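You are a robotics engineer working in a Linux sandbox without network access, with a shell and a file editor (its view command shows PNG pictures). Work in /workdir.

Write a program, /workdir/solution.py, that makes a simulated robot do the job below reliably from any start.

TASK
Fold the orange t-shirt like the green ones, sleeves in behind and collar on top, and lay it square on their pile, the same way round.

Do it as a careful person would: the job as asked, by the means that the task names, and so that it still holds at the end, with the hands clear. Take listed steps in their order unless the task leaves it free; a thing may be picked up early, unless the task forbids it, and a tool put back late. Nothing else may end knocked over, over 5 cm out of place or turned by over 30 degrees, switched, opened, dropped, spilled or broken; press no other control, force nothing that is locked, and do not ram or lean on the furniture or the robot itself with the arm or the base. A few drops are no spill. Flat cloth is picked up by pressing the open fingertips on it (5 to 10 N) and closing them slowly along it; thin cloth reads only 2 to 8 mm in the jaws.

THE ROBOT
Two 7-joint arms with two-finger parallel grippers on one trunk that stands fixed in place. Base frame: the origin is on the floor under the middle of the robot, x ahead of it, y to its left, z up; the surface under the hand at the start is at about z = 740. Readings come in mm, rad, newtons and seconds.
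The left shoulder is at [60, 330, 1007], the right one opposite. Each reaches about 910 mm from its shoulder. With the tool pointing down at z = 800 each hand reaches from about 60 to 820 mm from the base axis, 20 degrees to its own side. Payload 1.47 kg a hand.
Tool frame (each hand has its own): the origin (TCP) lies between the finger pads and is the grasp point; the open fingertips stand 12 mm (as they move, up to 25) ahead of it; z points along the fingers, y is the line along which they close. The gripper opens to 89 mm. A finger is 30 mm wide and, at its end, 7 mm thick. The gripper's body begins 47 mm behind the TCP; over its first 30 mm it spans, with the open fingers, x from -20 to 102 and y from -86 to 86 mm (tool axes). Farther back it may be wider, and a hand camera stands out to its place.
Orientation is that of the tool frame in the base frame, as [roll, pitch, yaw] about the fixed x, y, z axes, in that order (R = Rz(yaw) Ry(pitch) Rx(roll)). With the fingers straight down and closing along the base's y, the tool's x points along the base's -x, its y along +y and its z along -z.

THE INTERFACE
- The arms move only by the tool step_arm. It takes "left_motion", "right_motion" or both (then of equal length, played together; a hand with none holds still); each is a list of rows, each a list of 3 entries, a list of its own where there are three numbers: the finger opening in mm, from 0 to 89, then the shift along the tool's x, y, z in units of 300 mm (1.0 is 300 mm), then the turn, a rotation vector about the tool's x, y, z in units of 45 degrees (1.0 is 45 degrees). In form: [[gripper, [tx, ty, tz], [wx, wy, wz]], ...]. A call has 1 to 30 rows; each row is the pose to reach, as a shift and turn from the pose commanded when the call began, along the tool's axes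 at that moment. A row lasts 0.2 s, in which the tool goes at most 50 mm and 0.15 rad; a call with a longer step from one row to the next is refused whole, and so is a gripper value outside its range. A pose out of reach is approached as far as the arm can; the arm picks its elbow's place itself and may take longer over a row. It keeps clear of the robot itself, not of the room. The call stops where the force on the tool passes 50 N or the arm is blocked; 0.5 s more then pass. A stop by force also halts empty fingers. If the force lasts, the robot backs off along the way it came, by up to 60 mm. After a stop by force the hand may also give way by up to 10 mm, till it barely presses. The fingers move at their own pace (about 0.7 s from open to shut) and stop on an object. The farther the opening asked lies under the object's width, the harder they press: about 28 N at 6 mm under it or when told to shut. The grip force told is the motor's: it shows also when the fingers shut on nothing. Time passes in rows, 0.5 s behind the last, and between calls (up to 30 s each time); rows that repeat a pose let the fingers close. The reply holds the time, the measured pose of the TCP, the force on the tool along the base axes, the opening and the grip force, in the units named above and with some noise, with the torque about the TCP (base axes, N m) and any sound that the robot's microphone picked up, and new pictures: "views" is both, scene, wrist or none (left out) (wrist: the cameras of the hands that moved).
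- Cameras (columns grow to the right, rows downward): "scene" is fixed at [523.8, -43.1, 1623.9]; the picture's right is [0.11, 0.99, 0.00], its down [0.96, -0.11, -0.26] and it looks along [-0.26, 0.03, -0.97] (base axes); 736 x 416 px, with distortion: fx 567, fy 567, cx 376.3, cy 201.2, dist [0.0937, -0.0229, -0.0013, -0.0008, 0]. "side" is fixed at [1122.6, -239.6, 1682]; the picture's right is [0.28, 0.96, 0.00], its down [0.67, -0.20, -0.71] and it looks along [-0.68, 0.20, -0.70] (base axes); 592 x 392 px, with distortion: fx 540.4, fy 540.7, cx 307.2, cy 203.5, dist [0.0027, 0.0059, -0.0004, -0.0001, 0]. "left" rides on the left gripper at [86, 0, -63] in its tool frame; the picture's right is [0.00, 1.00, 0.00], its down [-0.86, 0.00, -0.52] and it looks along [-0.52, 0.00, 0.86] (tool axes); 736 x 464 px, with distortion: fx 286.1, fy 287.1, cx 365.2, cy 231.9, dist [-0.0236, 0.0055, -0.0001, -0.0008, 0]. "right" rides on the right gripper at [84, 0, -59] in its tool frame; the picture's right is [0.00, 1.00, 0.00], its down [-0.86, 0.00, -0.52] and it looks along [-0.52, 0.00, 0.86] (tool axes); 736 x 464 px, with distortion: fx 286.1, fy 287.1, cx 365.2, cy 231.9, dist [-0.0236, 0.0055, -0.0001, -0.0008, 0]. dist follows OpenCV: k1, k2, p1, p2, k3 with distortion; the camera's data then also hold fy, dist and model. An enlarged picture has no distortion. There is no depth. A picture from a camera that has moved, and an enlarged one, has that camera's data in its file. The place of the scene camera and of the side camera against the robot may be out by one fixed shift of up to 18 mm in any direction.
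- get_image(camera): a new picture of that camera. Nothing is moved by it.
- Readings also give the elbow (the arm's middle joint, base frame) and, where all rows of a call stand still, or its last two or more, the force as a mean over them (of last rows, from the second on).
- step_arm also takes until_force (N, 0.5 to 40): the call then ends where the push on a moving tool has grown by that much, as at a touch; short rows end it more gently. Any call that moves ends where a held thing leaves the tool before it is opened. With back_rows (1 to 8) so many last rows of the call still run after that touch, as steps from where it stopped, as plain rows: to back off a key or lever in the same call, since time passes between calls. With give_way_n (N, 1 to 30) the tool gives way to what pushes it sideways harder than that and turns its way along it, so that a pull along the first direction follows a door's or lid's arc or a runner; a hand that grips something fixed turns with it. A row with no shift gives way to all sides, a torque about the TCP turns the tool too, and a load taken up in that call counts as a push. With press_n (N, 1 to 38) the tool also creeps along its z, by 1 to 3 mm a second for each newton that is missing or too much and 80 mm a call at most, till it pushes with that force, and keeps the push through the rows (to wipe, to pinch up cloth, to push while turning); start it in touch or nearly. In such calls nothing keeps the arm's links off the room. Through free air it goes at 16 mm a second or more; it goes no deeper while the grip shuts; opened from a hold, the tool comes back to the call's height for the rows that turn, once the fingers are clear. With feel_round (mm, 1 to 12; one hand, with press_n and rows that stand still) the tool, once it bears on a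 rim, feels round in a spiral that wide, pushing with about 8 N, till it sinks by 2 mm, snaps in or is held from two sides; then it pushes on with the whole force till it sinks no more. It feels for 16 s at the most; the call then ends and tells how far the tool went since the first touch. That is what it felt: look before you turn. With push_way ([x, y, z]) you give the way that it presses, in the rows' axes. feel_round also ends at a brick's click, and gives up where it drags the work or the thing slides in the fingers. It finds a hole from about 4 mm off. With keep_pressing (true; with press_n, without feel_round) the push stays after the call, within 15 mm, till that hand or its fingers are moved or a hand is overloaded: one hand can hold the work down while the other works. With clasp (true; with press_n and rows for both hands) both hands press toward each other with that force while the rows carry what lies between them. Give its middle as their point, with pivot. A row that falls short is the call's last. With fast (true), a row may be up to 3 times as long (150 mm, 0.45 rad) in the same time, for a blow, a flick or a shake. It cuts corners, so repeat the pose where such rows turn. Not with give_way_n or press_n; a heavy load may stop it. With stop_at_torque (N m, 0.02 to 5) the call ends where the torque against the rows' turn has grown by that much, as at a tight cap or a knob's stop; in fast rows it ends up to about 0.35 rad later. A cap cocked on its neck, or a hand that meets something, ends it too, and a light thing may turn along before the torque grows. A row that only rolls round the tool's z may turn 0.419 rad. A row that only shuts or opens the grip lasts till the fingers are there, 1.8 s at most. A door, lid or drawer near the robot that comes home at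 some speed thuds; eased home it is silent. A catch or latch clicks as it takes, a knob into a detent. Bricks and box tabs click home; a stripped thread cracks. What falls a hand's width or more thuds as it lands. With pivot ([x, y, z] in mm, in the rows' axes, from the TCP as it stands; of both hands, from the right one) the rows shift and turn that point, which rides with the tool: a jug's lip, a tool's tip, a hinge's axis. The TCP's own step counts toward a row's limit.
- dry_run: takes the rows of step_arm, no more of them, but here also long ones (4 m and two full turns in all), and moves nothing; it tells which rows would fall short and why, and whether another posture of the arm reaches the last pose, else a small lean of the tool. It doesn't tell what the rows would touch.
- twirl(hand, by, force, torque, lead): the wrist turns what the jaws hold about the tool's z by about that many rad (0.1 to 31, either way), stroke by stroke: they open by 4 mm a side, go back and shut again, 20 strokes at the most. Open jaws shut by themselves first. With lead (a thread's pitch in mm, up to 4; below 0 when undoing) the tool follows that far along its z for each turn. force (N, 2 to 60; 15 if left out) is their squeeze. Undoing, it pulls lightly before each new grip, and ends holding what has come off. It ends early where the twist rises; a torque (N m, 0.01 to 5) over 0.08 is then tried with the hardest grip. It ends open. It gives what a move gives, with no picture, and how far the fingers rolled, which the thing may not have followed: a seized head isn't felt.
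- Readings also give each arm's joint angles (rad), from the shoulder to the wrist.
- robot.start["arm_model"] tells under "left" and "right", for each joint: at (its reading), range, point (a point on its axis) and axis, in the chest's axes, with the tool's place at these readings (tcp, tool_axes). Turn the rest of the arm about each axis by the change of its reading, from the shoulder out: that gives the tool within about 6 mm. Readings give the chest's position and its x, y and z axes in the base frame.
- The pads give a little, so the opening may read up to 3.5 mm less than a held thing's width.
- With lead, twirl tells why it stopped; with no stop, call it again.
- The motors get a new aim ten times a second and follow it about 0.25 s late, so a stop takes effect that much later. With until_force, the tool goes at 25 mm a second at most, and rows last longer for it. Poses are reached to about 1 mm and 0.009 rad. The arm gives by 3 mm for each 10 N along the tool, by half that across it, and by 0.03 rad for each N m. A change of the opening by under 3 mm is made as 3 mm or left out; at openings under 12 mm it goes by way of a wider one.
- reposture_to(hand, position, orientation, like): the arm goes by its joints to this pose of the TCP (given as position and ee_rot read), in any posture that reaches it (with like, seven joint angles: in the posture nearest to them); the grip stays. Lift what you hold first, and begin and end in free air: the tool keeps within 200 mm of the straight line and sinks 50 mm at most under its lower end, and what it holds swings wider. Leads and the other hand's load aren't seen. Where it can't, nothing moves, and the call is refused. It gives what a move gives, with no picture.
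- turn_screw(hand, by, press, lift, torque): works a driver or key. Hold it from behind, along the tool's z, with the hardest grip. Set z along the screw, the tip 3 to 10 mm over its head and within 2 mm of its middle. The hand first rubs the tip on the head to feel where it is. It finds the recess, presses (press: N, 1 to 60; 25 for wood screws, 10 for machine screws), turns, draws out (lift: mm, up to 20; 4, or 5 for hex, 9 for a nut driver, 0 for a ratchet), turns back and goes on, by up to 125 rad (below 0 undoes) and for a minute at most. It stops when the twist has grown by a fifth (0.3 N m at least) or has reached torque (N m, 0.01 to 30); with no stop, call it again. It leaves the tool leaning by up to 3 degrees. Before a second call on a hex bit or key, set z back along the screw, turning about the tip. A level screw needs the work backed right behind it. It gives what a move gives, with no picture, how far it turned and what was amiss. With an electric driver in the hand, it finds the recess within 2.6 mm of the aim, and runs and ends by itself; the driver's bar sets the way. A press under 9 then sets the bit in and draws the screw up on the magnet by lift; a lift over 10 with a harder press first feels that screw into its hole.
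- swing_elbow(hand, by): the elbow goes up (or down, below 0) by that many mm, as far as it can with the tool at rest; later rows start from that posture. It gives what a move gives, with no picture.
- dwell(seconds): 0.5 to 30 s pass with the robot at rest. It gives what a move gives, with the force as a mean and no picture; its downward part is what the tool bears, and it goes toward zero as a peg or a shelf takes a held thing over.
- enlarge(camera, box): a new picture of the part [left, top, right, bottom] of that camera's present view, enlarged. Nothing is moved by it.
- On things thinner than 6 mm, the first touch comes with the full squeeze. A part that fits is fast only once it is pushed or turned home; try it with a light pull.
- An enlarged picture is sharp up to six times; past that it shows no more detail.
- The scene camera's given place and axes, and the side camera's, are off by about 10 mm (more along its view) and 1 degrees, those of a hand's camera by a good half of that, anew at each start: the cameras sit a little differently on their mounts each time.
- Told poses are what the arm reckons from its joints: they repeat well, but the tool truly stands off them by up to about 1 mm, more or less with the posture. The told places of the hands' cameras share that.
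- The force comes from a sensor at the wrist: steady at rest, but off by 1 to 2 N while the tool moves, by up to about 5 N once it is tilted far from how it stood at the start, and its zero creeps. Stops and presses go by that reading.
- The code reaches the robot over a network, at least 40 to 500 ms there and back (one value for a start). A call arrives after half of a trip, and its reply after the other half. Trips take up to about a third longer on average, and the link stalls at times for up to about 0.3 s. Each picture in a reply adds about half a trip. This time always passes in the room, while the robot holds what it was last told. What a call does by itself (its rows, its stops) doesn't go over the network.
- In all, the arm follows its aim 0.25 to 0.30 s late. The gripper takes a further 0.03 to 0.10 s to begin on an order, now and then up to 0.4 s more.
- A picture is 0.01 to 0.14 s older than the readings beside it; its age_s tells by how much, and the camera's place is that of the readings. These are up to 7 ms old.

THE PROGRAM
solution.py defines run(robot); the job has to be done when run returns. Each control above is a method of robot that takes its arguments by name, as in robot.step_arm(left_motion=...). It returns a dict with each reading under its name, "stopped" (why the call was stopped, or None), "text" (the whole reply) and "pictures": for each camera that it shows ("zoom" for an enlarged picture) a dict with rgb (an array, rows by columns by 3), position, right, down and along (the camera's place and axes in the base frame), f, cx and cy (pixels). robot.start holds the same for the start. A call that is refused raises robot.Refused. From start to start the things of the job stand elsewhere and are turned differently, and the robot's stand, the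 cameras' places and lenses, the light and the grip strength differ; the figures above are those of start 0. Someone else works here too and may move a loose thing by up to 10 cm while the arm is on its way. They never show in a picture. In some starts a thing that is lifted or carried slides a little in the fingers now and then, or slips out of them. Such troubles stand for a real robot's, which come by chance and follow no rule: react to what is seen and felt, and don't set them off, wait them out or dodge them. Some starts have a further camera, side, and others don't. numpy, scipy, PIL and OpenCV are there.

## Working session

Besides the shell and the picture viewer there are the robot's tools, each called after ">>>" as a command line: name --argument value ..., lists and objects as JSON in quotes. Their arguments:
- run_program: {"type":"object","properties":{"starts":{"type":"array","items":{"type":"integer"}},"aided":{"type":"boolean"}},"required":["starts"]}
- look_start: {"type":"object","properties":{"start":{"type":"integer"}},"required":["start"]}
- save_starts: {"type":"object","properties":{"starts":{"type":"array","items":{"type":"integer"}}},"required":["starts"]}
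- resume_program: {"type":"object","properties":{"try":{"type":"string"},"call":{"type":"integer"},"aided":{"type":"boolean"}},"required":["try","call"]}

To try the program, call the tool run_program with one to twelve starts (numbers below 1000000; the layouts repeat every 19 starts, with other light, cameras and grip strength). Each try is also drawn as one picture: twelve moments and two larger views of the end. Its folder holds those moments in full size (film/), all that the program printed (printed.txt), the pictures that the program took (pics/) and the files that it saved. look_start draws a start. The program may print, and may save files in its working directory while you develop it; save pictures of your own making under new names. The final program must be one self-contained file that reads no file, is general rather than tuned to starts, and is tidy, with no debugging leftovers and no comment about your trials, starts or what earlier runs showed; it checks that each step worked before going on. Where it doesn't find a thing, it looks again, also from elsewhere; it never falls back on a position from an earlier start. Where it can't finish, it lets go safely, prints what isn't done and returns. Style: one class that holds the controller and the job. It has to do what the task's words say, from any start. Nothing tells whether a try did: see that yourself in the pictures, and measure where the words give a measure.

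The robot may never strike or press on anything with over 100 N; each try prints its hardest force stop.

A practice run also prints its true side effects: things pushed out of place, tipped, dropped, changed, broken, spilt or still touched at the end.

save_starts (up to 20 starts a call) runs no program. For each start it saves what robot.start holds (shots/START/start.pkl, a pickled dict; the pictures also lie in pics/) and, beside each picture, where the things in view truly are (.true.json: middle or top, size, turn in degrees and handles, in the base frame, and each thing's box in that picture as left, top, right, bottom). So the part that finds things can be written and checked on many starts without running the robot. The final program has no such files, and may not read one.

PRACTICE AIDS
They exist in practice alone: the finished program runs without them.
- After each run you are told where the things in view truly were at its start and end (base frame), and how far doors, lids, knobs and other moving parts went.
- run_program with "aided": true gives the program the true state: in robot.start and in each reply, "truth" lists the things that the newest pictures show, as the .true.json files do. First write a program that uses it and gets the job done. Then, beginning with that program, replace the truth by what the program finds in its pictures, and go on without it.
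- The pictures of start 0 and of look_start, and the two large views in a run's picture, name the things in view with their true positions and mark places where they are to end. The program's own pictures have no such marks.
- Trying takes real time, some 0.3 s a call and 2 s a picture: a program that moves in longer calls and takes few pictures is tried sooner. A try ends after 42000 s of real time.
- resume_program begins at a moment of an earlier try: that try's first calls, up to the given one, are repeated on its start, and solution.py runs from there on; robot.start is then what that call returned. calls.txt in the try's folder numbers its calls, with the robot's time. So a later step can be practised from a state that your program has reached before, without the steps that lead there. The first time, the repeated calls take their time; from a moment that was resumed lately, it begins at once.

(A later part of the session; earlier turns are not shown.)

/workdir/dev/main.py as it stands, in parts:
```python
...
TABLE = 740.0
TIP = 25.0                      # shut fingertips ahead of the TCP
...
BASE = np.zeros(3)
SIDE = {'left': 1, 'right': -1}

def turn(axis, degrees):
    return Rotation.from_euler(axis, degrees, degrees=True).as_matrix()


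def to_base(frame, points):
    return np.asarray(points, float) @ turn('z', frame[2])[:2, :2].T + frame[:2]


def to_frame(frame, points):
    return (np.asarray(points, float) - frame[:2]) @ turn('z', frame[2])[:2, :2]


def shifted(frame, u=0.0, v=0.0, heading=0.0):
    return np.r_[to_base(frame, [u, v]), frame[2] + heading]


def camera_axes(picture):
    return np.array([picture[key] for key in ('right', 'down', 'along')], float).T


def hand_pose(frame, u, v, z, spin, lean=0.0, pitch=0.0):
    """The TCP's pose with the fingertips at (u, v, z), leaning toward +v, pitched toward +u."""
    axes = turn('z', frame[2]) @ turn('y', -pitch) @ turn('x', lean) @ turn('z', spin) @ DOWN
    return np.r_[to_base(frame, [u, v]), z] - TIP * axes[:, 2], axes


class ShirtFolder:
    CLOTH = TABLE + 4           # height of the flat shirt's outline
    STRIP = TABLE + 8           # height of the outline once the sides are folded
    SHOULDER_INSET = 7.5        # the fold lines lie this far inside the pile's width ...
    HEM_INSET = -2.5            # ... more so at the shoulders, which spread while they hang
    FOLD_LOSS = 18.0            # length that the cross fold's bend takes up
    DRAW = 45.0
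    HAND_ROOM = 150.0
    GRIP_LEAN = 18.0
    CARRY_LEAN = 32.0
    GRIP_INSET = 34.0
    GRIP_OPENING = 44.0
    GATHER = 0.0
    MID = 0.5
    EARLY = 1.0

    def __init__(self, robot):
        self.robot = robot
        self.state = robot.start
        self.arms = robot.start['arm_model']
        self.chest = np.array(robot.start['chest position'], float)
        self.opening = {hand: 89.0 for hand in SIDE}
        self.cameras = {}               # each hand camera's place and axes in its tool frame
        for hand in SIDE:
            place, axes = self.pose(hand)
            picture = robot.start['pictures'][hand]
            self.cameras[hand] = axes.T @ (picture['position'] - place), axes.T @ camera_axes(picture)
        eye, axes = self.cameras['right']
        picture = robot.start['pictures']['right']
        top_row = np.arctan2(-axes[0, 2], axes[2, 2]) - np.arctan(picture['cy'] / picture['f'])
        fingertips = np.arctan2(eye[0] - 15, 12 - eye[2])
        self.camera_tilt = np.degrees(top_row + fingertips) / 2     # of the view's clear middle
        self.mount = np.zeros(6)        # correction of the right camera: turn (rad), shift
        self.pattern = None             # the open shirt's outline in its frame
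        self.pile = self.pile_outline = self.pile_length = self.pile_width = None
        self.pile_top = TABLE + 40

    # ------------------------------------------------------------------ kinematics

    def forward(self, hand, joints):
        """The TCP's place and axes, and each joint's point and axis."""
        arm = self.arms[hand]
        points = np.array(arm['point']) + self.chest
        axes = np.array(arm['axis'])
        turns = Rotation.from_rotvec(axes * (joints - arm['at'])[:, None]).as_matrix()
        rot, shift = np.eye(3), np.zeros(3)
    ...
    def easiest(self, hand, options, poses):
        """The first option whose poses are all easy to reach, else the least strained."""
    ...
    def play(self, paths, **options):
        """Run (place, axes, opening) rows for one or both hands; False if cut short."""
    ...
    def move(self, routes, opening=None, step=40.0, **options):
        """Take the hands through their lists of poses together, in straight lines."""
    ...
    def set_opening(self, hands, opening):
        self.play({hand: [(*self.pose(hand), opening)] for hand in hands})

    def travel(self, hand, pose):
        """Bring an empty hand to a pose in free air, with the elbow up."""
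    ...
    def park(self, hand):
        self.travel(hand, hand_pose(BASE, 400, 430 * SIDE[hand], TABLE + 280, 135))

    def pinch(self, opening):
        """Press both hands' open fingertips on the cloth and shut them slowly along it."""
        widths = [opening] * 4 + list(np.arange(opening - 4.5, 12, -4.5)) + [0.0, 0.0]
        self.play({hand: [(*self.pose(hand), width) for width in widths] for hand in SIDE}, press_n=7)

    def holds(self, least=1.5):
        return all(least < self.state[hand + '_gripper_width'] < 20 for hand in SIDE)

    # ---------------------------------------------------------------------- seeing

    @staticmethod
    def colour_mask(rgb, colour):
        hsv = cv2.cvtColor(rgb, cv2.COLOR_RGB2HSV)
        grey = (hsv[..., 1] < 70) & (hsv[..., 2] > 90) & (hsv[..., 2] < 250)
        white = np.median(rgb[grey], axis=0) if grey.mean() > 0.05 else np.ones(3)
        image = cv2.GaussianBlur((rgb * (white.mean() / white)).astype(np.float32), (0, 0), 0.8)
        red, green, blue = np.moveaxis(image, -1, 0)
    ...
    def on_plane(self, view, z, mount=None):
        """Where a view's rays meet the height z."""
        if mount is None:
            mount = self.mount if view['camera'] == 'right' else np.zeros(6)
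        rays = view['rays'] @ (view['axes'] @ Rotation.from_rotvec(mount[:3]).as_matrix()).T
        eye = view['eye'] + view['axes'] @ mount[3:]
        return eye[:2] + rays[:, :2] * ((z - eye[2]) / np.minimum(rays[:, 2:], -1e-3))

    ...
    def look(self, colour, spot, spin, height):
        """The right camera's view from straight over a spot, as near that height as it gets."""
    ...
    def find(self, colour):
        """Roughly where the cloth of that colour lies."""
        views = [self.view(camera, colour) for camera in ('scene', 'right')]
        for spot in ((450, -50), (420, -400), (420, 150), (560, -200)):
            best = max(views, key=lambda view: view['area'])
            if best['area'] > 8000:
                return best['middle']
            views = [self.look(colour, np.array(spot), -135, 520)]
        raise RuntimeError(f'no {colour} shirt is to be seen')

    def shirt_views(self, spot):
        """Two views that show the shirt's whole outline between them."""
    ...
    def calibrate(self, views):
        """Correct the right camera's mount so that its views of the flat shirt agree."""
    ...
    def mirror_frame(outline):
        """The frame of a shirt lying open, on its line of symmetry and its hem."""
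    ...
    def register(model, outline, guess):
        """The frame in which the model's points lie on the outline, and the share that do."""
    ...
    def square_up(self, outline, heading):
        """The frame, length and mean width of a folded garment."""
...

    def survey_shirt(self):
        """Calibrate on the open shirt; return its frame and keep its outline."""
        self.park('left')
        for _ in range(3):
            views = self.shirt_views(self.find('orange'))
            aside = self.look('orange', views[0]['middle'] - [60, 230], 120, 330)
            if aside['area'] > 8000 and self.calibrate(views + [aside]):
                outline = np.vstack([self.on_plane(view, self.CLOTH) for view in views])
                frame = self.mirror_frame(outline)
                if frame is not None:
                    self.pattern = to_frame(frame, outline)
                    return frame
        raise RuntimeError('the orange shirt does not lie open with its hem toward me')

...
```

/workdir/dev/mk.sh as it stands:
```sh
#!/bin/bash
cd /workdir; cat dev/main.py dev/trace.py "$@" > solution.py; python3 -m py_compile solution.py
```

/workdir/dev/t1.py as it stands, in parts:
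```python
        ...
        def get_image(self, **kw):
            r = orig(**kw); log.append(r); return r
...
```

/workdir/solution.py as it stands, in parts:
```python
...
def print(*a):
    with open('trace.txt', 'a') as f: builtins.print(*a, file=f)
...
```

```bash
cd /workdir && cp dev/main.py dev/main_old.py && python3 - <<'E'
s=open('dev/main.py').read()
head=s[:s.index("class ShirtFolder:")]
kin=s[s.index("    # ------------------------------------------------------------------ kinematics"):s.index("    def pinch(self, opening):")]
see=s[s.index("    # ---------------------------------------------------------------------- seeing"):s.index("    def survey_shirt(self):")]
see=see.replace('RuntimeError','Trouble')
head=head.replace('''def turn(axis, degrees):''','''class Trouble(Exception):
    """A step that did not work and cannot be made good."""


def turn(axis, degrees):''')
init='''class ShirtFolder:
    CLOTH = TABLE + 5           # height of the shirt's outline on the table
    DRAW = 45.0                 # the first fold is drawn at least this far past its line, to smooth it
    LAST_DRAW = -8.0            # the second only just gets taut, or it would unroll the first
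    HAND_ROOM = 150.0           # what a leaning hand needs beside a fold
    FOLD_LOSS = 11.0            # length that the cross fold's bend takes up
    GRIP_INSET = 24.0           # the strip is pinched this far inside its edges
    GRIP_LEAN = 22.0
    GATHER = 23.0               # each hand moves in by this, as the hanging ends tend to spread
    SIZE_TOLERANCE = 25.0
    STICK_TOLERANCE = 15.0

    def __init__(self, robot):
        self.robot = robot
        self.state = robot.start
        self.arms = robot.start['arm_model']
        self.chest = np.array(robot.start['chest position'], float)
        self.opening = {hand: 89.0 for hand in SIDE}
        self.cameras = {}               # each hand camera's place and axes in its tool frame
        for hand in SIDE:
            place, axes = self.pose(hand)
            picture = robot.start['pictures'][hand]
            self.cameras[hand] = axes.T @ (picture['position'] - place), axes.T @ camera_axes(picture)
        eye, axes = self.cameras['right']
        picture = robot.start['pictures']['right']
        top_row = np.arctan2(-axes[0, 2], axes[2, 2]) - np.arctan(picture['cy'] / picture['f'])
        fingertips = np.arctan2(eye[0] - 15, 12 - eye[2])
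        self.camera_tilt = np.degrees(top_row + fingertips) / 2     # of the view's clear middle
        self.mount = np.zeros(6)        # correction of the right camera: turn (rad), shift
        self.shirt = self.outline = None                # the orange shirt's frame, its outline in it
        self.length = self.half_span = None             # of the open shirt
        self.pile = self.pile_outline = self.pile_length = self.pile_width = None
        self.pile_top = TABLE + 40
        self.to_do = ['fold in the first side', 'fold in the second side', 'lay it square on the pile']

'''
grip='''    def holds(self, hand, least=1.5):
        return least < self.state[hand + '_gripper_width'] < 20

    def pinch(self, opening, least=1.5):
        """Press the open fingertips on the cloth and shut them slowly along it.

        A hand that comes out with less than `least` in its jaws tries again, pressing harder.
        """
        widths = [opening] * 4 + list(np.arange(opening - 4.5, 12, -4.5)) + [0.0, 0.0]
        hands = list(SIDE)
        for force in (7, 9, 10):
            self.play({hand: [(*self.pose(hand), width) for width in widths] for hand in hands}, press_n=force)
            hands = [hand for hand in SIDE if not self.holds(hand, least)]
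            if not hands or force == 10:
                break
            raised = {hand: [(self.pose(hand)[0] + [0, 0, 8], self.pose(hand)[1])] for hand in hands}
            self.move(raised)
            self.set_opening(hands, opening)
        return all(self.holds(hand) for hand in SIDE)

    def carry(self, routes, step):
        """Move with the cloth in both hands; False if that was cut short or a hand lost it."""
        return self.move(routes, step=step) and all(self.holds(hand) for hand in SIDE)

    def let_go(self):
        """Set down what the hands hold, open them and lift them straight up."""
        for hand in SIDE:
            place, axes = self.pose(hand)
            if self.holds(hand) and place[2] > TABLE + 60:
                self.move({hand: [(np.r_[place[:2], TABLE + 60], axes)]}, step=10, until_force=4)
        self.set_opening(SIDE, 40)
        self.rise()

    def rise(self):
        for hand in SIDE:
            place, axes = self.pose(hand)
            if place[2] < TABLE + 160:
                self.move({hand: [(np.r_[place[:2], TABLE + 190], axes)]})
        self.set_opening(SIDE, 89)

'''
rest='''    def has_moved(self, colour, frame, outline, z):
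        """The new frame of a garment, if the right camera shows it away from its place."""
        seen = self.on_plane(self.view('right', colour), z)
        seen = to_frame(frame, seen[np.linalg.norm(seen - self.pose('right')[0][:2], axis=1) < 330])
        if len(seen) < 150:
            return None
        share_in_place = np.mean(cKDTree(outline).query(seen)[0] < 10)
        back, share = self.register(seen, outline, BASE)
        if share < 0.6 or share < share_in_place + 0.12:
            return None
        return shifted(frame, *to_frame(back, [0, 0]), -back[2])

    def survey_shirt(self):
        """Calibrate on the open shirt and measure it."""
        self.park('left')
        for _ in range(3):
            views = self.shirt_views(self.find('orange'))
            aside = self.look('orange', views[0]['middle'] - [60, 230], 120, 330)
            if aside['area'] > 8000 and self.calibrate(views + [aside]):
                outline = np.vstack([self.on_plane(view, self.CLOTH) for view in views])
                self.shirt = self.mirror_frame(outline)
                if self.shirt is not None:
                    self.outline = to_frame(self.shirt, outline)
                    self.length, self.half_span = np.abs(self.outline).max(axis=0)
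                    return
        raise Trouble('the orange shirt does not lie open with its hem toward me')

    def relocate(self, guess, model):
        """Find the shirt again, by the part of its outline that has kept its shape."""
        self.park('left')
        for attempt in range(3):
            spot = self.find('orange') if attempt else to_base(guess, [self.length / 2, 0])
            outline = np.vstack([self.on_plane(view, self.CLOTH) for view in self.shirt_views(spot)])
            frame, share = self.register(model, outline, guess)
            if share > 0.7:
                self.shirt, self.outline = frame, to_frame(frame, outline)
                return
            guess = np.r_[guess[:2] + outline.mean(axis=0) - to_base(guess, [self.length / 2, 0]), frame[2]]
        raise Trouble('the orange shirt is rumpled')

    def survey_pile(self):
        """Measure the top shirt of the pile, from straight above it."""
        spot = self.find('green') if self.pile is None else to_base(self.pile, [self.pile_length / 2, 0])
        for spin in (-90, -90, -90, -135, -135, -135):
            view = self.look('green', spot, spin, 390)
            if view['area'] < 8000:
                spot = self.find('green')
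                continue
            outline = self.on_plane(view, self.pile_top - 10)
            middle, _, angle = cv2.minAreaRect(outline.astype(np.float32))

            def raggedness(heading):
                u, v = to_frame(np.r_[middle, heading], outline).T
                return np.std(u[(u > u.max() - 45) & (np.abs(v) < 0.8 * v.max())])
            collar = max(((angle + quarter + 180) % 360 - 180 for quarter in (0, 90, 180, 270)), key=raggedness)
            if view['whole'] and np.linalg.norm(middle - spot) < 30 and abs(collar) < 75:
                self.pile, self.pile_length, self.pile_width = self.square_up(outline, collar)
                self.pile_outline = to_frame(self.pile, outline)
                return
            spot = np.array(middle)
        raise Trouble('the pile is not to be seen whole, with its collars away from me')

    def feel_pile_top(self):
        """Touch the pile to learn its height, and measure it anew at that height."""
        def over(z):
            return hand_pose(self.pile, self.pile_length / 2, 0, z, -135)
        for _ in range(3):
            self.travel('right', over(TABLE + 170))
            self.move({'right': [over(TABLE + 110)]}, opening=0)
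            self.move({'right': [over(TABLE + 5)]}, step=4, until_force=4)
            top = self.pose('right')[0][2] - TIP
            self.move({'right': [over(TABLE + 170)]})
            self.set_opening(['right'], 89)
            touched = TABLE + 12 < top < TABLE + 100
            if touched:
                self.pile_top = top
            self.survey_pile()
            if touched:
                return
        raise Trouble('the top of the pile is not to be felt')

    # --------------------------------------------------------------------- folding

    def fold_line(self):
        """The (u, v) at which a side is pinched, at the hem and at the shoulder."""
        half = self.pile_width / 2
        u, v = self.outline.T
        shoulder = u[np.abs(np.abs(v) - half) < 4].max()
        return np.array([[22, half + 2.5], [shoulder - 23, half - 1.5]])

    def room_to_pile(self, side):
        """How far the shirt can be drawn to that side before the hands come near the pile."""
        across = side * to_frame(self.shirt, to_base(self.pile, self.pile_outline))[:, 1]
        return across.min() - self.pile_width / 2 - self.HAND_ROOM if across.min() > 0 else np.inf

    def first_fold(self):
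        """Which side goes first, and how far it is drawn past its line.

        The draw takes the shirt along. That is used to bring it before the robot, and to make
        room for the second fold.
        """
        side = -1 if self.shirt[1] > 0 else 1
        if self.room_to_pile(side) < self.DRAW:
            side = -side
        toward_middle = -side * self.shirt[1] - 15
        from_pile = self.LAST_DRAW - 10 - self.room_to_pile(-side)
        return side, max(self.DRAW, from_pile, min(toward_middle, self.room_to_pile(side)))

    def fold_side(self, side, line, draw):
        """Pinch one side on its line, lift it till it hangs and lay it down over itself."""
        far, near = ('left', 'right') if side > 0 else ('right', 'left')
        spots = {}
        for hand, (u, v) in zip((near, far), line):
            beside = self.outline[np.abs(self.outline[:, 0] - u) < 15, 1]
            spots[hand] = u, min(v, np.max(side * beside, initial=0) - 8)
        flap = self.half_span - line[1][1]
        lift = flap + 15 if draw > 0 else flap - 10     # the second lift leaves the first fold lying
        path = {'hover': (0, 150, 0), 'touch': (0, 2, 0), 'up': (-10, 33, 0), 'hang': (10 - flap, lift, 1),
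                'low': (min(draw, self.DRAW) - 10, 20, 1), 'down': (draw, 13, 1), 'out': (draw + 35, 30, 1),
                'off': (draw + 35, 150, 0.3)}           # outward, upward, share of the lean

        def pose(hand, name, tilt):
            (u, v), (outward, rise, leaning), (lean, pitch) = spots[hand], path[name], tilt
            taut = 2.5 * leaning * (1 if hand == far else -1)
            return hand_pose(self.shirt, u + taut, side * (v + outward), TABLE + rise + 15 * np.sin(np.radians(pitch)),
                             180, -side * lean * leaning, pitch)
        options = sorted(((lean, pitch) for lean in (35, 25, 15, 5) for pitch in (0, 10, 20, 30)),
                         key=lambda tilt: tilt[1] - tilt[0])
        tilts = {hand: self.easiest(hand, options, lambda tilt: [pose(hand, name, tilt) for name in ('touch', 'hang', 'out')])
                 for hand in SIDE}

        def routes(*names):
            return {hand: [pose(hand, name, tilts[hand]) for name in names] for hand in SIDE}
        if not self.hover(routes('hover')):
            return False
        self.move(routes('hover', 'touch'), opening=36)
        if not self.pinch(36):
            self.let_go()
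            return False
        self.carry(routes('up', 'hang'), 20)
        laid = self.carry(routes('low', 'down'), 17)
        self.set_opening(SIDE, 20)
        self.move(routes('out'), step=12)
        self.move(routes('off'))
        self.rise()
        return laid

    def hover(self, routes):
        """Bring both hands over the shirt; False if they do not get there or it has been moved."""
        arrived = [self.travel(hand, routes[hand][0]) for hand in ('right', 'left')]
        if not arrived[0]:
            arrived[0] = self.travel('right', routes['right'][0])
        return all(arrived) and self.has_moved('orange', self.shirt, self.outline, self.CLOTH) is None

    def tuck_in(self, side, line, draw):
        """Fold a side in behind, until nothing of it shows beyond its line."""
        for _ in range(4):
            kept = self.outline[side * self.outline[:, 1] < 50]
            drawn = self.fold_side(side, line, draw)
            self.relocate(shifted(self.shirt, v=side * (draw + 10) * drawn), kept)
            if np.max(side * self.outline[:, 1]) < line[:, 1].max() + 25:
                self.to_do.pop(0)
                return
            draw = min(draw, self.DRAW)
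        raise Trouble('a side of the shirt does not stay folded in')

    def laying_route(self, hand, grip, hang):
        """One hand's poses from over the pile's collar end, down to its near end and away."""
        def pose(u, rise, tilt, inward):
            return hand_pose(self.pile, u, SIDE[hand] * (grip - inward), self.pile_top + rise, 90,
                             -SIDE[hand] * tilt[0], tilt[1])
        begin, end, lean = self.pile_length - 3, 15, self.GRIP_LEAN + 5
        far = self.easiest(hand, [(lean, 40), (lean + 5, 45), (lean + 10, 50), (lean + 15, 60)],
                           lambda tilt: [pose(begin, hang + rise, tilt, self.GATHER) for rise in (25, 0)])
        near = self.easiest(hand, [(lean, 10), (lean, 0), (lean + 6, 0), (lean + 12, 0), (lean + 18, -10)],
                            lambda tilt: [pose(end, 24, tilt, 0)])
        return [pose(begin, hang + 25, far, self.GATHER), pose(begin, hang, far, self.GATHER),
                pose((begin + end) / 2 - 15, hang / 2 + 20, np.add(far, near) / 2, 0.7 * self.GATHER),
                pose(end + 4, 36, near, -1), pose(end, 24, near, -1),
                pose(end - 5, 60, near, -10), pose(end + 10, 150, near, -30)]

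    def stack(self):
        """Pinch the strip across its middle and lay it on the pile; False if it was left lying."""
        strip, length, width = self.square_up(to_base(self.shirt, self.outline), self.shirt[2])
        fold = length - self.pile_length - self.FOLD_LOSS
        hang = self.pile_length - 4
        grip = width / 2 - self.GRIP_INSET

        def at_strip(rise, inward=0.0, pitch=0):
            return {hand: [hand_pose(strip, fold, SIDE[hand] * (grip - inward), TABLE + rise, 90,
                                     -SIDE[hand] * self.GRIP_LEAN, pitch)] for hand in SIDE}

        def laying(first, last):
            return {hand: route[first:last] for hand, route in routes.items()}
        routes = {hand: self.laying_route(hand, grip, hang) for hand in SIDE}
        if not self.hover(at_strip(160, -60)):
            return False
        self.move(at_strip(80), opening=44)
        self.move(at_strip(6 + 15 * np.sin(np.radians(self.GRIP_LEAN))))
        if not (self.pinch(44, least=5.8) and self.carry(at_strip(50), 20)):
            self.let_go()
            return False
        if not (self.carry(at_strip(self.pile_top - TABLE + hang + 25, self.GATHER, 15), 20)
                and self.carry(laying(0, 1), 30)):
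            raise Trouble('the shirt did not get to the pile in both hands')
        moved = self.has_moved('green', self.pile, self.pile_outline, self.pile_top - 10)
        if moved is not None:
            self.pile = moved
            routes = {hand: self.laying_route(hand, grip, hang) for hand in SIDE}
            self.carry(laying(0, 1), 30)
        self.carry(laying(1, 5), 20)
        if max(self.pose(hand)[0][2] for hand in SIDE) > self.pile_top + 80:
            raise Trouble('the hands did not get down to the pile')
        self.set_opening(SIDE, 30)
        self.move(laying(5, 7), step=15)
        self.rise()
        self.park('left')
        return True

    def measure_stacked(self):
        """The stacked shirt's outline in the pile's frame."""
        for spin in (-90, -135, 180):
            view = self.look('orange', to_base(self.pile, [self.pile_length / 2, 0]), spin, 410)
            if view['area'] > 8000 and view['whole']:
                return to_frame(self.pile, self.on_plane(view, self.pile_top + 18))
        raise Trouble('the shirt is not to be seen on the pile')

    def bulge(self, outline, side):
        """The outermost point of a side, and the v along which most of that side runs."""
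        u, v = outline.T
        along = (side * v > 50) & (u > 15) & (u < self.pile_length - 25)
        if not along.any():
            raise Trouble('the shirt lies beside the pile')
        return outline[np.argmax(side * v)], np.median(v[along])

    def pat(self, side, u, v):
        """Push a bulge in with the open fingers, till its edge lies about at v."""
        def pose(outward, rise, spin):
            return hand_pose(self.pile, u, v + side * outward, self.pile_top + rise, spin, -side * 15)
        u = np.clip(u, 40, self.pile_length - 60)
        spin = self.easiest('right', (90, -90)[::-side], lambda spin: [pose(60, 130, spin), pose(0, 7, spin)])
        if self.travel('right', pose(60, 130, spin)):
            self.move({'right': [pose(60, 130, spin), pose(60, 7, spin)]}, opening=50)
            self.move({'right': [pose(-3, 7, spin)]}, step=10)
            self.move({'right': [pose(50, 15, spin), pose(60, 130, spin)]}, step=20)
            self.rise()

    def tidy(self):
        """Pat in what bulges at the sides, then check the shirt against the pile."""
        half = self.pile_width / 2 + 5          # the pile's dark rim is not in its outline
        outline = self.measure_stacked()
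        for side in (1, -1, 1, -1):
            (u, v), edge = self.bulge(outline, side)
            if side * v > max(half + 3, min(side * edge + 11, half + 10)):
                self.pat(side, u, side * half)
                outline = self.measure_stacked()
        low, high = outline.min(axis=0), outline.max(axis=0)
        edges = np.r_[[-4, -half] - low, high - [self.pile_length + 4, half]]
        sticking = max(abs(point[1] - edge) for point, edge in (self.bulge(outline, side) for side in (1, -1)))
        off = np.abs(np.r_[edges, edges[:2] + edges[2:]]).max()
        if off > self.SIZE_TOLERANCE or sticking > self.STICK_TOLERANCE:
            raise Trouble(f'the shirt lies {off:.0f} mm off the pile and sticks out by {sticking:.0f} mm')
        self.to_do.pop(0)

    def do_job(self):
        self.survey_shirt()
        self.survey_pile()
        self.feel_pile_top()
        line = self.fold_line()
        side, draw = self.first_fold()
        self.tuck_in(side, line - [0, 2], draw)
        self.tuck_in(-side, line, self.LAST_DRAW)
        for _ in range(4):
            self.survey_pile()
            if self.stack():
                return self.tidy()
            self.relocate(self.shirt, self.outline)
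        raise Trouble('the folded strip cannot be picked up')

    def run(self):
        try:
            self.do_job()
            print('The orange shirt lies folded on the pile.')
        except (Trouble, self.robot.Refused) as trouble:
            print(f'Stopped: {trouble}. Not done: {", ".join(self.to_do)}.')
            self.let_go()
        for hand in SIDE:
            self.park(hand)


def run(robot):
    ShirtFolder(robot).run()
'''
open('dev/main.py','w').write(head+init+kin+grip+see+rest)
E
cat > dev/trace.py <<'E'

import time, os, builtins
np.set_printoptions(precision=1, suppress=True, linewidth=220)
def log(*a):
    with open('trace.txt', 'a') as f: builtins.print(*a, file=f)
class Spy:
    def __init__(s, robot): s.r = robot; s.t0 = time.time(); s.truth = {}; s.n = 0; s.start = robot.start; s.Refused = robot.Refused
    def __getattr__(s, k):
        f = getattr(s.r, k)
        def g(**kw):
            try: r = f(**kw)
            except s.r.Refused as e:
                log('   REFUSED', k, e); raise
            s.n += 1
            for t in (r.get('truth') or []):
                s.truth[t['name'][:6] + ('' if 'orange' in t['name'] else str(t['centre'][2] > 765))] = t
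            if 'left_position' in r:
                log(f"  {s.n:3d} {k[:6]} t={r['clock']} real={time.time()-s.t0:.0f}", *[f"| {h[0]} {np.round(r[h+'_position']).astype(int)} F{np.round(r[h+'_contact_force']).astype(int)} w{r[h+'_gripper_width']} g{r[h+'_gripper_force']:.0f} q{np.array(r[h+'_joint angles'])}" for h in SIDE])
                for l in r['text'].split('\n'):
                    if not l.startswith(('left_', 'right_', 'clock', 'chest')) and 'joints allow' not in l: log('     !!', s.n, l)
            return r
        return g
def prof(p, us):
    out = []
    for u in us:
        q = p[np.abs(p[:, 0] - u) < 6, 1]
        out.append(f"{q.max():.0f}/{q.min():.0f}" if len(q) else "-")
    return ' '.join(out) + f' u {p[:, 0].min():.0f}..{p[:, 0].max():.0f}'
def traced(s):
    for name in ('survey_shirt', 'survey_pile', 'fold_line', 'first_fold', 'fold_side', 'relocate', 'stack', 'measure_stacked', 'calibrate', 'register', 'easiest', 'has_moved', 'pinch', 'carry', 'pat', 'hover', 'move', 'travel'):
        def wrap(f, name=name):
            def g(*a, **k):
                r = f(*a, **k)
                if name in ('move', 'travel', 'carry', 'hover', 'pinch', 'fold_side', 'stack'):
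                    if not r and 'until_force' not in k: log('== FAILED', name, s.robot.n)
                    if name == 'pinch': log('== pinch', s.state['left_gripper_width'], s.state['right_gripper_width'])
                elif name == 'easiest':
                    if np.size(r) > 1: log('== tilt', a[0], r)
                elif name == 'pat': log('== pat', a)
                elif name == 'has_moved':
                    seen = s.on_plane(s.last_view, a[3]); seen = to_frame(a[1], seen[np.linalg.norm(seen - s.pose('right')[0][:2], axis=1) < 330])
                    log('== has_moved', a[0], r, len(seen), round(np.mean(cKDTree(a[2]).query(seen)[0] < 10), 2) if len(seen) else '')
                elif name not in ('measure_stacked', 'survey_pile', 'relocate', 'survey_shirt'): log('==', name, r)
                if name == 'calibrate': log('   mount', np.degrees(s.mount[:3]), s.mount[3:])
                if name == 'survey_pile': log('   pile', s.pile, round(s.pile_length, 1), round(s.pile_width, 1), round(s.pile_top, 1))
                if name in ('survey_shirt', 'relocate', 'measure_stacked'):
                    t = s.robot.truth.get('orange'); end = name == 'measure_stacked'; fr = s.pile if end else s.shirt
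                    txt = prof(r, (25, 60, 100, 140, 170, 195)) if end else prof(s.outline, (20, 200, 340, 400))
                    if t: txt += ' own ' + '|'.join(f'{u:.0f},{v:.0f}' for u, v in to_frame(fr, np.array(t['own_corners'])[:, :2])) + f" neck {to_frame(fr, t['neck'][:2]).round()} top {t['top_z']:.0f}"
                    log('== END' if end else '== shirt', fr.round() if not end else '', txt)
                return r
            return g
        setattr(s, name, wrap(getattr(s, name)))
    view = s.view
    def keep(*a, **k):
        s.last_view = view(*a, **k); return s.last_view
    s.view = keep
    return s
def portrait(s):
    s.travel('right', hand_pose(s.pile, 115, -230, s.pile_top + 90, 90, 28)); s.robot.get_image(camera='right')
    s.travel('right', hand_pose(s.pile, 265, 0, s.pile_top + 130, 180, 0, -5)); s.robot.get_image(camera='right')
def start_number():
    import re
    return int(re.findall(r'start(\d+)', os.getcwd())[-1])
E
cat > dev/t2.py <<'E'
def run(robot):
    s = traced(ShirtFolder(Spy(robot)))
    s.run()
    portrait(s)
E
cat > dev/short.py <<'E'
import sys,glob,re
ds=sorted(glob.glob(f'/workdir/runs/{sys.argv[1]}_start*'),key=lambda d:int(d.split('start')[-1]))
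for d in ds:
    T=open(d+'/trace.txt').read().split('\n'); n=int(d.split('start')[-1])
    g=lambda k:[l[len(k)+4:] for l in T if l.startswith('== '+k)]
    print('#',n,'L',n%19,*g('variant'),*[re.sub(r'np.float64|[()]','',x)[:10] for x in g('first_fold')],'pinch',*[x.replace(' ','/') for x in g('pinch')],'mv',*[x.split(' ',1)[1].replace('None ','') for x in g('has_moved')],'tilt',''.join(re.sub(r'[^\d,-]|(?<=\.)0','',x.split(' ',1)[1])+' ' for x in g('tilt')))
    print('   S',g('shirt')[-1])
    for l in T:
        if '!!' in l and 'force on the tool changed' not in l or 'REFUSED' in l or 'FAILED' in l or l.startswith(('== END','== pat')): print('  ',l.strip()[:190])
E
dev/mk.sh dev/t2.py; python3 -m pyflakes dev/main.py 2>/dev/null
```

```text
(no output)
```

>>> run_program --starts '[1000,1001,1002,1003,1004,1007,1010,1015,1016,1017,1018,1006]' --aided false

```text
start 1000: the program ran to its end; ended at 225 s after 102 calls; force stops 0; side effects: none; picture: runs/016_start1000/film.png
truly, at the start (base frame, mm): orange t-shirt middle [518.0, 140.0, 742.0], its own corners (two of the hem, then the upper outer ends) [[251.0, 240.0, 742.0], [338.0, -82.0, 742.0], [694.0, -74.0, 743.0], [562.0, 413.0, 743.0]], the middle of its top edge [714.0, 193.0, 742.0], 100% lying open; folded green t-shirt middle [383.0, -262.0, 771.0], turned -101.0 degrees; folded green t-shirt middle [393.0, -264.0, 750.0], turned -104.0 degrees
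truly, at the end (base frame, mm): orange t-shirt middle [388.0, -260.0, 793.0], its own corners (two of the hem, then the upper outer ends) [[397.0, -192.0, 787.0], [371.0, -336.0, 787.0], [486.0, -268.0, 783.0], [474.0, -255.0, 783.0]], the middle of its top edge [515.0, -295.0, 743.0], 36% lying open; folded green t-shirt middle [383.0, -262.0, 771.0], turned -101.0 degrees; folded green t-shirt middle [393.0, -264.0, 750.0], turned -104.0 degrees
Stopped: the shirt lies 40 mm off the pile and sticks out by 6 mm. Not done: lay it square on the pile.

start 1001: the program ran to its end; ended at 166 s after 77 calls; force stops 0; side effects: none; picture: runs/016_start1001/film.png
truly, at the start (base frame, mm): orange t-shirt middle [549.0, 81.0, 742.0], its own corners (two of the hem, then the upper outer ends) [[299.0, 217.0, 742.0], [340.0, -113.0, 742.0], [694.0, -155.0, 742.0], [632.0, 346.0, 743.0]], the middle of its top edge [750.0, 106.0, 742.0], 100% lying open; folded green t-shirt middle [542.0, -356.0, 771.0], turned -73.0 degrees; folded green t-shirt middle [552.0, -345.0, 750.0], turned -76.0 degrees
truly, at the end (base frame, mm): orange t-shirt middle [530.0, -362.0, 798.0], its own corners (two of the hem, then the upper outer ends) [[595.0, -278.0, 794.0], [626.0, -397.0, 796.0], [568.0, -327.0, 799.0], [601.0, -363.0, 805.0]], the middle of its top edge [637.0, -327.0, 783.0], 29% lying open; folded green t-shirt middle [542.0, -356.0, 771.0], turned -73.0 degrees; folded green t-shirt middle [552.0, -345.0, 750.0], turned -76.0 degrees
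The orange shirt lies folded on the pile.

start 1002: the program ran to its end; ended at 179 s after 83 calls; force stops 0; side effects: none; picture: runs/016_start1002/film.png
truly, at the start (base frame, mm): orange t-shirt middle [491.0, 65.0, 742.0], its own corners (two of the hem, then the upper outer ends) [[232.0, 185.0, 742.0], [295.0, -142.0, 742.0], [651.0, -161.0, 743.0], [556.0, 335.0, 743.0]], the middle of its top edge [690.0, 103.0, 742.0], 100% lying open; folded green t-shirt middle [403.0, -360.0, 771.0], turned -101.0 degrees; folded green t-shirt middle [413.0, -362.0, 750.0], turned -103.0 degrees
truly, at the end (base frame, mm): orange t-shirt middle [389.0, -360.0, 799.0], its own corners (two of the hem, then the upper outer ends) [[460.0, -345.0, 784.0], [468.0, -400.0, 785.0], [432.0, -350.0, 794.0], [456.0, -395.0, 811.0]], the middle of its top edge [495.0, -381.0, 783.0], 27% lying open; folded green t-shirt middle [403.0, -360.0, 771.0], turned -101.0 degrees; folded green t-shirt middle [413.0, -362.0, 750.0], turned -103.0 degrees
The orange shirt lies folded on the pile.

start 1003: the program ran to its end; ended at 173 s after 80 calls; force stops 0; side effects: none; picture: runs/016_start1003/film.png
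truly, at the start (base frame, mm): orange t-shirt middle [472.0, -11.0, 742.0], its own corners (two of the hem, then the upper outer ends) [[225.0, 131.0, 742.0], [259.0, -200.0, 742.0], [612.0, -251.0, 743.0], [561.0, 251.0, 743.0]], the middle of its top edge [674.0, 9.0, 742.0], 100% lying open; folded green t-shirt middle [418.0, -399.0, 771.0], turned -54.0 degrees; folded green t-shirt middle [422.0, -393.0, 750.0], turned -57.0 degrees
truly, at the end (base frame, mm): orange t-shirt middle [406.0, -407.0, 797.0], its own corners (two of the hem, then the upper outer ends) [[454.0, -346.0, 786.0], [517.0, -393.0, 790.0], [423.0, -332.0, 805.0], [478.0, -415.0, 806.0]], the middle of its top edge [502.0, -347.0, 783.0], 28% lying open; folded green t-shirt middle [418.0, -399.0, 771.0], turned -54.0 degrees; folded green t-shirt middle [422.0, -393.0, 750.0], turned -57.0 degrees
The orange shirt lies folded on the pile.

start 1004: the program ran to its end; ended at 184 s after 84 calls; force stops 0; side effects: none; picture: runs/016_start1004/film.png
truly, at the start (base frame, mm): orange t-shirt middle [491.0, -56.0, 742.0], its own corners (two of the hem, then the upper outer ends) [[243.0, 84.0, 742.0], [279.0, -247.0, 742.0], [633.0, -294.0, 743.0], [577.0, 207.0, 743.0]], the middle of its top edge [693.0, -34.0, 742.0], 100% lying open; folded green t-shirt middle [375.0, -366.0, 771.0], turned -90.0 degrees; folded green t-shirt middle [385.0, -363.0, 750.0], turned -93.0 degrees
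truly, at the end (base frame, mm): orange t-shirt middle [365.0, -364.0, 796.0], its own corners (two of the hem, then the upper outer ends) [[454.0, -332.0, 783.0], [448.0, -407.0, 783.0], [429.0, -326.0, 798.0], [421.0, -390.0, 792.0]], the middle of its top edge [482.0, -364.0, 783.0], 28% lying open; folded green t-shirt middle [375.0, -366.0, 771.0], turned -90.0 degrees; folded green t-shirt middle [385.0, -363.0, 750.0], turned -93.0 degrees
The orange shirt lies folded on the pile.

start 1007: the program ran to its end; ended at 234 s after 114 calls; force stops 0; side effects: none; picture: runs/016_start1007/film.png
truly, at the start (base frame, mm): orange t-shirt middle [495.0, -47.0, 742.0], its own corners (two of the hem, then the upper outer ends) [[257.0, 111.0, 742.0], [270.0, -222.0, 742.0], [619.0, -294.0, 743.0], [600.0, 210.0, 743.0]], the middle of its top edge [698.0, -39.0, 742.0], 100% lying open; folded green t-shirt middle [347.0, -464.0, 771.0], turned -89.0 degrees; folded green t-shirt middle [357.0, -460.0, 750.0], turned -92.0 degrees
truly, at the end (base frame, mm): orange t-shirt middle [310.0, -461.0, 793.0], its own corners (two of the hem, then the upper outer ends) [[384.0, -412.0, 785.0], [407.0, -511.0, 786.0], [383.0, -437.0, 790.0], [369.0, -475.0, 792.0]], the middle of its top edge [426.0, -452.0, 783.0], 28% lying open; folded green t-shirt middle [347.0, -464.0, 771.0], turned -89.0 degrees; folded green t-shirt middle [357.0, -460.0, 750.0], turned -92.0 degrees
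The orange shirt lies folded on the pile.

start 1010: the program ran to its end; ended at 237 s after 103 calls; force stops 0; side effects: none; picture: runs/016_start1010/film.png
truly, at the start (base frame, mm): orange t-shirt middle [460.0, -63.0, 742.0], its own corners (two of the hem, then the upper outer ends) [[222.0, 94.0, 742.0], [236.0, -239.0, 742.0], [586.0, -310.0, 743.0], [564.0, 195.0, 743.0]], the middle of its top edge [663.0, -54.0, 742.0], 100% lying open; folded green t-shirt middle [417.0, -433.0, 771.0], turned -109.0 degrees; folded green t-shirt middle [426.0, -431.0, 750.0], turned -112.0 degrees
truly, at the end (base frame, mm): orange t-shirt middle [368.0, -418.0, 791.0], its own corners (two of the hem, then the upper outer ends) [[454.0, -417.0, 796.0], [427.0, -528.0, 789.0], [432.0, -400.0, 802.0], [419.0, -449.0, 787.0]], the middle of its top edge [477.0, -449.0, 783.0], 28% lying open; folded green t-shirt middle [417.0, -433.0, 771.0], turned -109.0 degrees; folded green t-shirt middle [426.0, -431.0, 750.0], turned -112.0 degrees
Stopped: the shirt lies 18 mm off the pile and sticks out by 16 mm. Not done: lay it square on the pile.

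start 1015: the program ran to its end; ended at 216 s after 101 calls; force stops 0; side effects: none; picture: runs/016_start1015/film.png
truly, at the start (base frame, mm): orange t-shirt middle [453.0, 33.0, 742.0], its own corners (two of the hem, then the upper outer ends) [[205.0, 174.0, 742.0], [241.0, -157.0, 742.0], [594.0, -206.0, 743.0], [540.0, 296.0, 743.0]], the middle of its top edge [655.0, 54.0, 742.0], 100% lying open; folded green t-shirt middle [445.0, -377.0, 771.0], turned -116.0 degrees; folded green t-shirt middle [454.0, -373.0, 750.0], turned -118.0 degrees
truly, at the end (base frame, mm): orange t-shirt middle [409.0, -361.0, 793.0], its own corners (two of the hem, then the upper outer ends) [[500.0, -369.0, 791.0], [474.0, -442.0, 786.0], [485.0, -375.0, 797.0], [457.0, -401.0, 787.0]], the middle of its top edge [514.0, -406.0, 783.0], 29% lying open; folded green t-shirt middle [445.0, -377.0, 771.0], turned -116.0 degrees; folded green t-shirt middle [454.0, -373.0, 750.0], turned -118.0 degrees
The orange shirt lies folded on the pile.

start 1016: the program ran to its end; ended at 188 s after 84 calls; force stops 0; side effects: none; picture: runs/016_start1016/film.png
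truly, at the start (base frame, mm): orange t-shirt middle [483.0, 163.0, 742.0], its own corners (two of the hem, then the upper outer ends) [[240.0, 313.0, 742.0], [264.0, -20.0, 742.0], [616.0, -80.0, 743.0], [579.0, 423.0, 743.0]], the middle of its top edge [685.0, 178.0, 742.0], 100% lying open; folded green t-shirt middle [433.0, -343.0, 771.0], turned -109.0 degrees; folded green t-shirt middle [442.0, -341.0, 750.0], turned -111.0 degrees
truly, at the end (base frame, mm): orange t-shirt middle [421.0, -342.0, 796.0], its own corners (two of the hem, then the upper outer ends) [[515.0, -297.0, 797.0], [478.0, -433.0, 793.0], [472.0, -332.0, 790.0], [488.0, -368.0, 801.0]], the middle of its top edge [526.0, -379.0, 783.0], 29% lying open; folded green t-shirt middle [433.0, -343.0, 771.0], turned -109.0 degrees; folded green t-shirt middle [442.0, -341.0, 750.0], turned -111.0 degrees
The orange shirt lies folded on the pile.

start 1017: the program ran to its end; ended at 194 s after 79 calls; force stops 0; side effects: none; picture: runs/016_start1017/film.png
truly, at the start (base frame, mm): orange t-shirt middle [505.0, 73.0, 742.0], its own corners (two of the hem, then the upper outer ends) [[278.0, 245.0, 742.0], [269.0, -87.0, 742.0], [613.0, -182.0, 743.0], [626.0, 322.0, 743.0]], the middle of its top edge [708.0, 68.0, 742.0], 100% lying open; folded green t-shirt middle [344.0, -434.0, 771.0], turned -91.0 degrees; folded green t-shirt middle [354.0, -432.0, 750.0], turned -93.0 degrees
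truly, at the end (base frame, mm): orange t-shirt middle [333.0, -436.0, 797.0], its own corners (two of the hem, then the upper outer ends) [[424.0, -351.0, 787.0], [427.0, -486.0, 795.0], [371.0, -401.0, 795.0], [392.0, -470.0, 811.0]], the middle of its top edge [444.0, -433.0, 783.0], 29% lying open; folded green t-shirt middle [344.0, -434.0, 771.0], turned -91.0 degrees; folded green t-shirt middle [354.0, -432.0, 750.0], turned -93.0 degrees
The orange shirt lies folded on the pile.

start 1018: the program ran to its end; ended at 169 s after 77 calls; force stops 0; side effects: none; picture: runs/016_start1018/film.png
truly, at the start (base frame, mm): orange t-shirt middle [482.0, 44.0, 742.0], its own corners (two of the hem, then the upper outer ends) [[267.0, 230.0, 742.0], [236.0, -101.0, 742.0], [574.0, -218.0, 743.0], [619.0, 285.0, 743.0]], the middle of its top edge [684.0, 25.0, 742.0], 100% lying open; folded green t-shirt middle [400.0, -414.0, 771.0], turned -116.0 degrees; folded green t-shirt middle [408.0, -409.0, 750.0], turned -118.0 degrees
truly, at the end (base frame, mm): orange t-shirt middle [387.0, -411.0, 798.0], its own corners (two of the hem, then the upper outer ends) [[454.0, -405.0, 788.0], [452.0, -474.0, 787.0], [444.0, -414.0, 792.0], [437.0, -458.0, 808.0]], the middle of its top edge [491.0, -457.0, 783.0], 29% lying open; folded green t-shirt middle [400.0, -414.0, 771.0], turned -116.0 degrees; folded green t-shirt middle [408.0, -409.0, 750.0], turned -118.0 degrees
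The orange shirt lies folded on the pile.

start 1006: the program ran to its end; ended at 184 s after 87 calls; force stops 0; side effects: none; picture: runs/016_start1006/film.png
truly, at the start (base frame, mm): orange t-shirt middle [482.0, 45.0, 742.0], its own corners (two of the hem, then the upper outer ends) [[253.0, 214.0, 742.0], [249.0, -119.0, 742.0], [594.0, -209.0, 743.0], [600.0, 296.0, 743.0]], the middle of its top edge [685.0, 42.0, 742.0], 100% lying open; folded green t-shirt middle [401.0, -374.0, 771.0], turned -99.0 degrees; folded green t-shirt middle [411.0, -377.0, 750.0], turned -102.0 degrees
truly, at the end (base frame, mm): orange t-shirt middle [355.0, -370.0, 794.0], its own corners (two of the hem, then the upper outer ends) [[438.0, -350.0, 786.0], [440.0, -421.0, 783.0], [406.0, -369.0, 798.0], [407.0, -364.0, 788.0]], the middle of its top edge [467.0, -367.0, 783.0], 29% lying open; folded green t-shirt middle [401.0, -374.0, 771.0], turned -99.0 degrees; folded green t-shirt middle [411.0, -377.0, 750.0], turned -102.0 degrees
The orange shirt lies folded on the pile.
```

```bash
cd /workdir && python3 dev/short.py 016 | cut -c1-230
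```

```text
# 1000 L 12 1, 45.0 pinch 3.6/4.1 5.2/4.8 6.9/8.4 6.4/6.4 mv 714 1.0 464 0.69 899 0.76 847 0.85 494 0.59 tilt 35,0 15,0 35,0 35,30 27,40 27,10 27,40 45,-10 27,40 27,10 27,40 45,-10 
   S [249. 117.  15.] - 92/-84 92/-85 89/-80 u 52..442
   == FAILED move 42
   == FAILED carry 42
   == FAILED move 64
   == FAILED carry 64
   == FAILED stack 70
   == END  89/-82 97/-87 101/-92 96/-93 100/-95 101/-96 u -14..258
# 1001 L 13 -1, 45.0 pinch 4.8/2.9 5.3/4.8 6.7/6.7 mv 555 0.76 668 1.0 871 0.84 682 0.7 tilt 35,0 35,30 35,10 35,0 32,45 27,10 27,40 27,10 
   S [324.  -1.   6.] 91/-90 89/-86 92/-82 94/-81 u -3..446
   == END  85/-91 87/-94 91/-99 100/-102 102/-103 96/-100 u -8..223
# 1002 L 14 -1, 45.0 pinch 4.3/4.1 4.3/4.3 6.5/4.9 mv 756 0.74 683 1.0 913 0.88 510 0.7 tilt 35,10 35,10 35,0 35,0 27,40 27,10 27,40 27,10 
   S [274. -37.  12.] 96/-93 92/-89 90/-85 91/-84 u -4..447
   == END  86/-95 85/-95 88/-90 93/-88 96/-87 97/-87 u -7..220
# 1003 L 15 1, 45.0 pinch 4.7/5.0 4.0/5.0 7.2/6.8 mv 718 1.0 767 0.75 910 0.8 525 0.65 tilt 35,0 35,0 35,0 35,0 32,45 27,0 27,40 27,10 
   S [235.  21.   6.] 91/-95 88/-83 86/-79 87/-79 u -5..449
   == END  86/-87 86/-88 89/-91 93/-93 95/-94 92/-92 u -10..223
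# 1004 L 16 1, 66.1269 pinch 4.8/5.1 5.1/4.5 6.3/6.9 mv 723 1.0 758 0.76 865 0.9 659 0.68 tilt 35,0 35,0 35,0 35,0 27,40 27,10 27,40 27,10 
   S [252. -10.   6.] 95/-89 93/-85 92/-85 91/-79 u -3..447
   == END  89/-87 91/-87 97/-92 103/-92 107/-95 104/-97 u -5..232
   == pat (1, np.float64(172.224539033142), np.float64(94.88109981329531))
   == END  89/-88 90/-87 95/-92 98/-92 103/-95 95/-98 u -5..233
# 1006 L 18 -1, 45.0 pinch 5.2/4.4 4.8/4.8 6.0/6.8 mv 631 1.0 688 1.0 924 0.9 [ 256.5 -360.    -3.4] 432 0.51 tilt 35,0 35,0 35,0 35,0 27,40 27,10 27,40 27,10 27,40 27,10 27,40 27,10 
   S [248.  -4.  -1.] 91/-90 91/-88 90/-85 92/-84 u -3..444
   == END  83/-90 88/-97 93/-100 99/-109 100/-107 98/-107 u 4..224
   == pat (-1, np.float64(138.1551342099444), np.float64(-94.75669964367763))
   == END  83/-90 88/-94 94/-95 100/-99 100/-96 99/-94 u 5..224
# 1007 L 0 1, 45.0 pinch 4.4/4.8 4.8/5.2 6.8/7.6 mv 710 1.0 769 0.76 [257.7  -0.5   2. ] 904 0.84 [258.2  -0.2   1.7] 908 0.83 905 0.87 [ 208.9 -463.8    1.8] 432 0.63 tilt 35,0 35,0 35,0 35,0 32,45 27,0 27,40 27,10 32,45 27,0 27,
   S [261.  -3.   2.] 95/-89 89/-85 86/-84 85/-82 u -2..447
   == FAILED hover 59
   == FAILED stack 59
   == FAILED hover 69
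   == FAILED stack 69
   == END  81/-82 90/-90 96/-96 105/-101 106/-103 104/-104 u -3..230
   == pat (1, np.float64(155.2778505534337), np.float64(95.1047921396532))
   == END  82/-82 89/-90 94/-97 97/-104 96/-103 89/-106 u -6..230
   == pat (-1, np.float64(210.15737389242761), np.float64(-95.1047921396532))
   == END  82/-83 88/-88 95/-92 98/-94 97/-99 90/-99 u -5..231
# 1010 L 3 1, 59.5931 pinch 4.0/4.8 5.2/5.2 7.2/6.8 mv 698 1.0 816 0.77 955 0.85 [ 271.7 -395.1  -14.8] 530 0.35 tilt 35,0 35,0 35,0 35,0 42,60 27,10 27,40 27,10 32,45 27,10 27,40 27,10 
   S [228.  -5.   2.] 91/-92 88/-86 84/-84 85/-82 u -2..448
   == END  85/-82 94/-92 102/-98 108/-103 107/-106 104/-94 u 6..227
   == pat (1, np.float64(147.39852054207424), np.float64(94.74104359608121))
   == END  85/-82 93/-92 97/-98 97/-103 100/-106 98/-94 u 6..226
   == pat (-1, np.float64(178.3366636982118), np.float64(-94.74104359608121))
   == END  85/-82 94/-92 97/-97 97/-99 99/-108 97/-90 u 6..226
   == pat (-1, np.float64(176.03994110275246), np.float64(-94.74104359608121))
   == END  85/-81 94/-91 97/-95 97/-99 100/-107 98/-89 u 7..226
# 1015 L 8 1, 45.0 pinch 5.1/4.8 4.8/5.1 6.4/6.7 mv 720 1.0 806 0.76 913 0.92 [ 314.2 -321.2  -23.7] 436 0.54 tilt 35,0 15,0 35,0 35,0 32,45 27,10 27,40 27,0 27,40 27,10 27,40 27,0 
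   S [214.  63.   5.] 94/-96 92/-87 91/-85 93/-80 u -3..447
   == END  90/-87 94/-91 101/-96 109/-104 110/-108 104/-106 u -2..229
   == pat (1, np.float64(164.36558448464845), np.float64(95.07635826472031))
   == END  90/-86 94/-91 100/-97 101/-104 107/-108 100/-105 u -2..230
   == pat (-1, np.float64(167.79762977222708), np.float64(-95.07635826472031))
   == END  91/-87 94/-90 100/-93 102/-99 107/-103 101/-99 u -2..229
   == pat (1, np.float64(165.52356903930084), np.float64(95.07635826472031))
   == END  90/-86 94/-89 99/-93 101/-98 107/-103 100/-100 u -2..229
# 1016 L 9 -1, 130.76 pinch 4.8/2.8 4.4/2.8 6.8/6.4 mv 709 0.65 687 1.0 904 0.8 442 0.66 tilt 35,0 35,20 35,0 35,0 27,40 27,10 27,40 27,0 
   S [260.   6.   4.] 94/-92 89/-87 91/-85 92/-84 u -2..444
   == END  87/-93 90/-99 94/-105 100/-109 100/-109 95/-105 u -7..221
   == pat (-1, np.float64(163.52800303083814), np.float64(-94.40283555745792))
   == END  86/-94 90/-99 95/-100 100/-98 100/-94 96/-93 u -7..221
# 1017 L 10 -1, 63.723 pinch 4.4/5.1 4.8/4.0 6.5/6.1 mv 749 0.74 689 1.0 909 0.86 499 0.71 tilt 35,0 35,10 35,0 35,0 27,40 27,0 27,40 27,10 
   S [272.   3.  -1.] 93/-90 90/-88 91/-86 91/-86 u -5..445
   == END  84/-91 89/-95 94/-98 100/-96 102/-96 97/-92 u -5..222
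# 1018 L 11 -1, 49.018 pinch 5.1/4.5 4.5/4.5 6.1/7.0 mv 857 0.76 685 1.0 959 0.92 433 0.59 tilt 35,0 35,0 35,0 35,0 37,50 27,10 27,40 27,0 
   S [245.  11.  -6.] 88/-93 89/-91 91/-86 94/-84 u -3..447
   == FAILED move 42
   == FAILED carry 42
   == END  86/-90 90/-94 93/-94 95/-98 95/-104 92/-102 u -5..225
```

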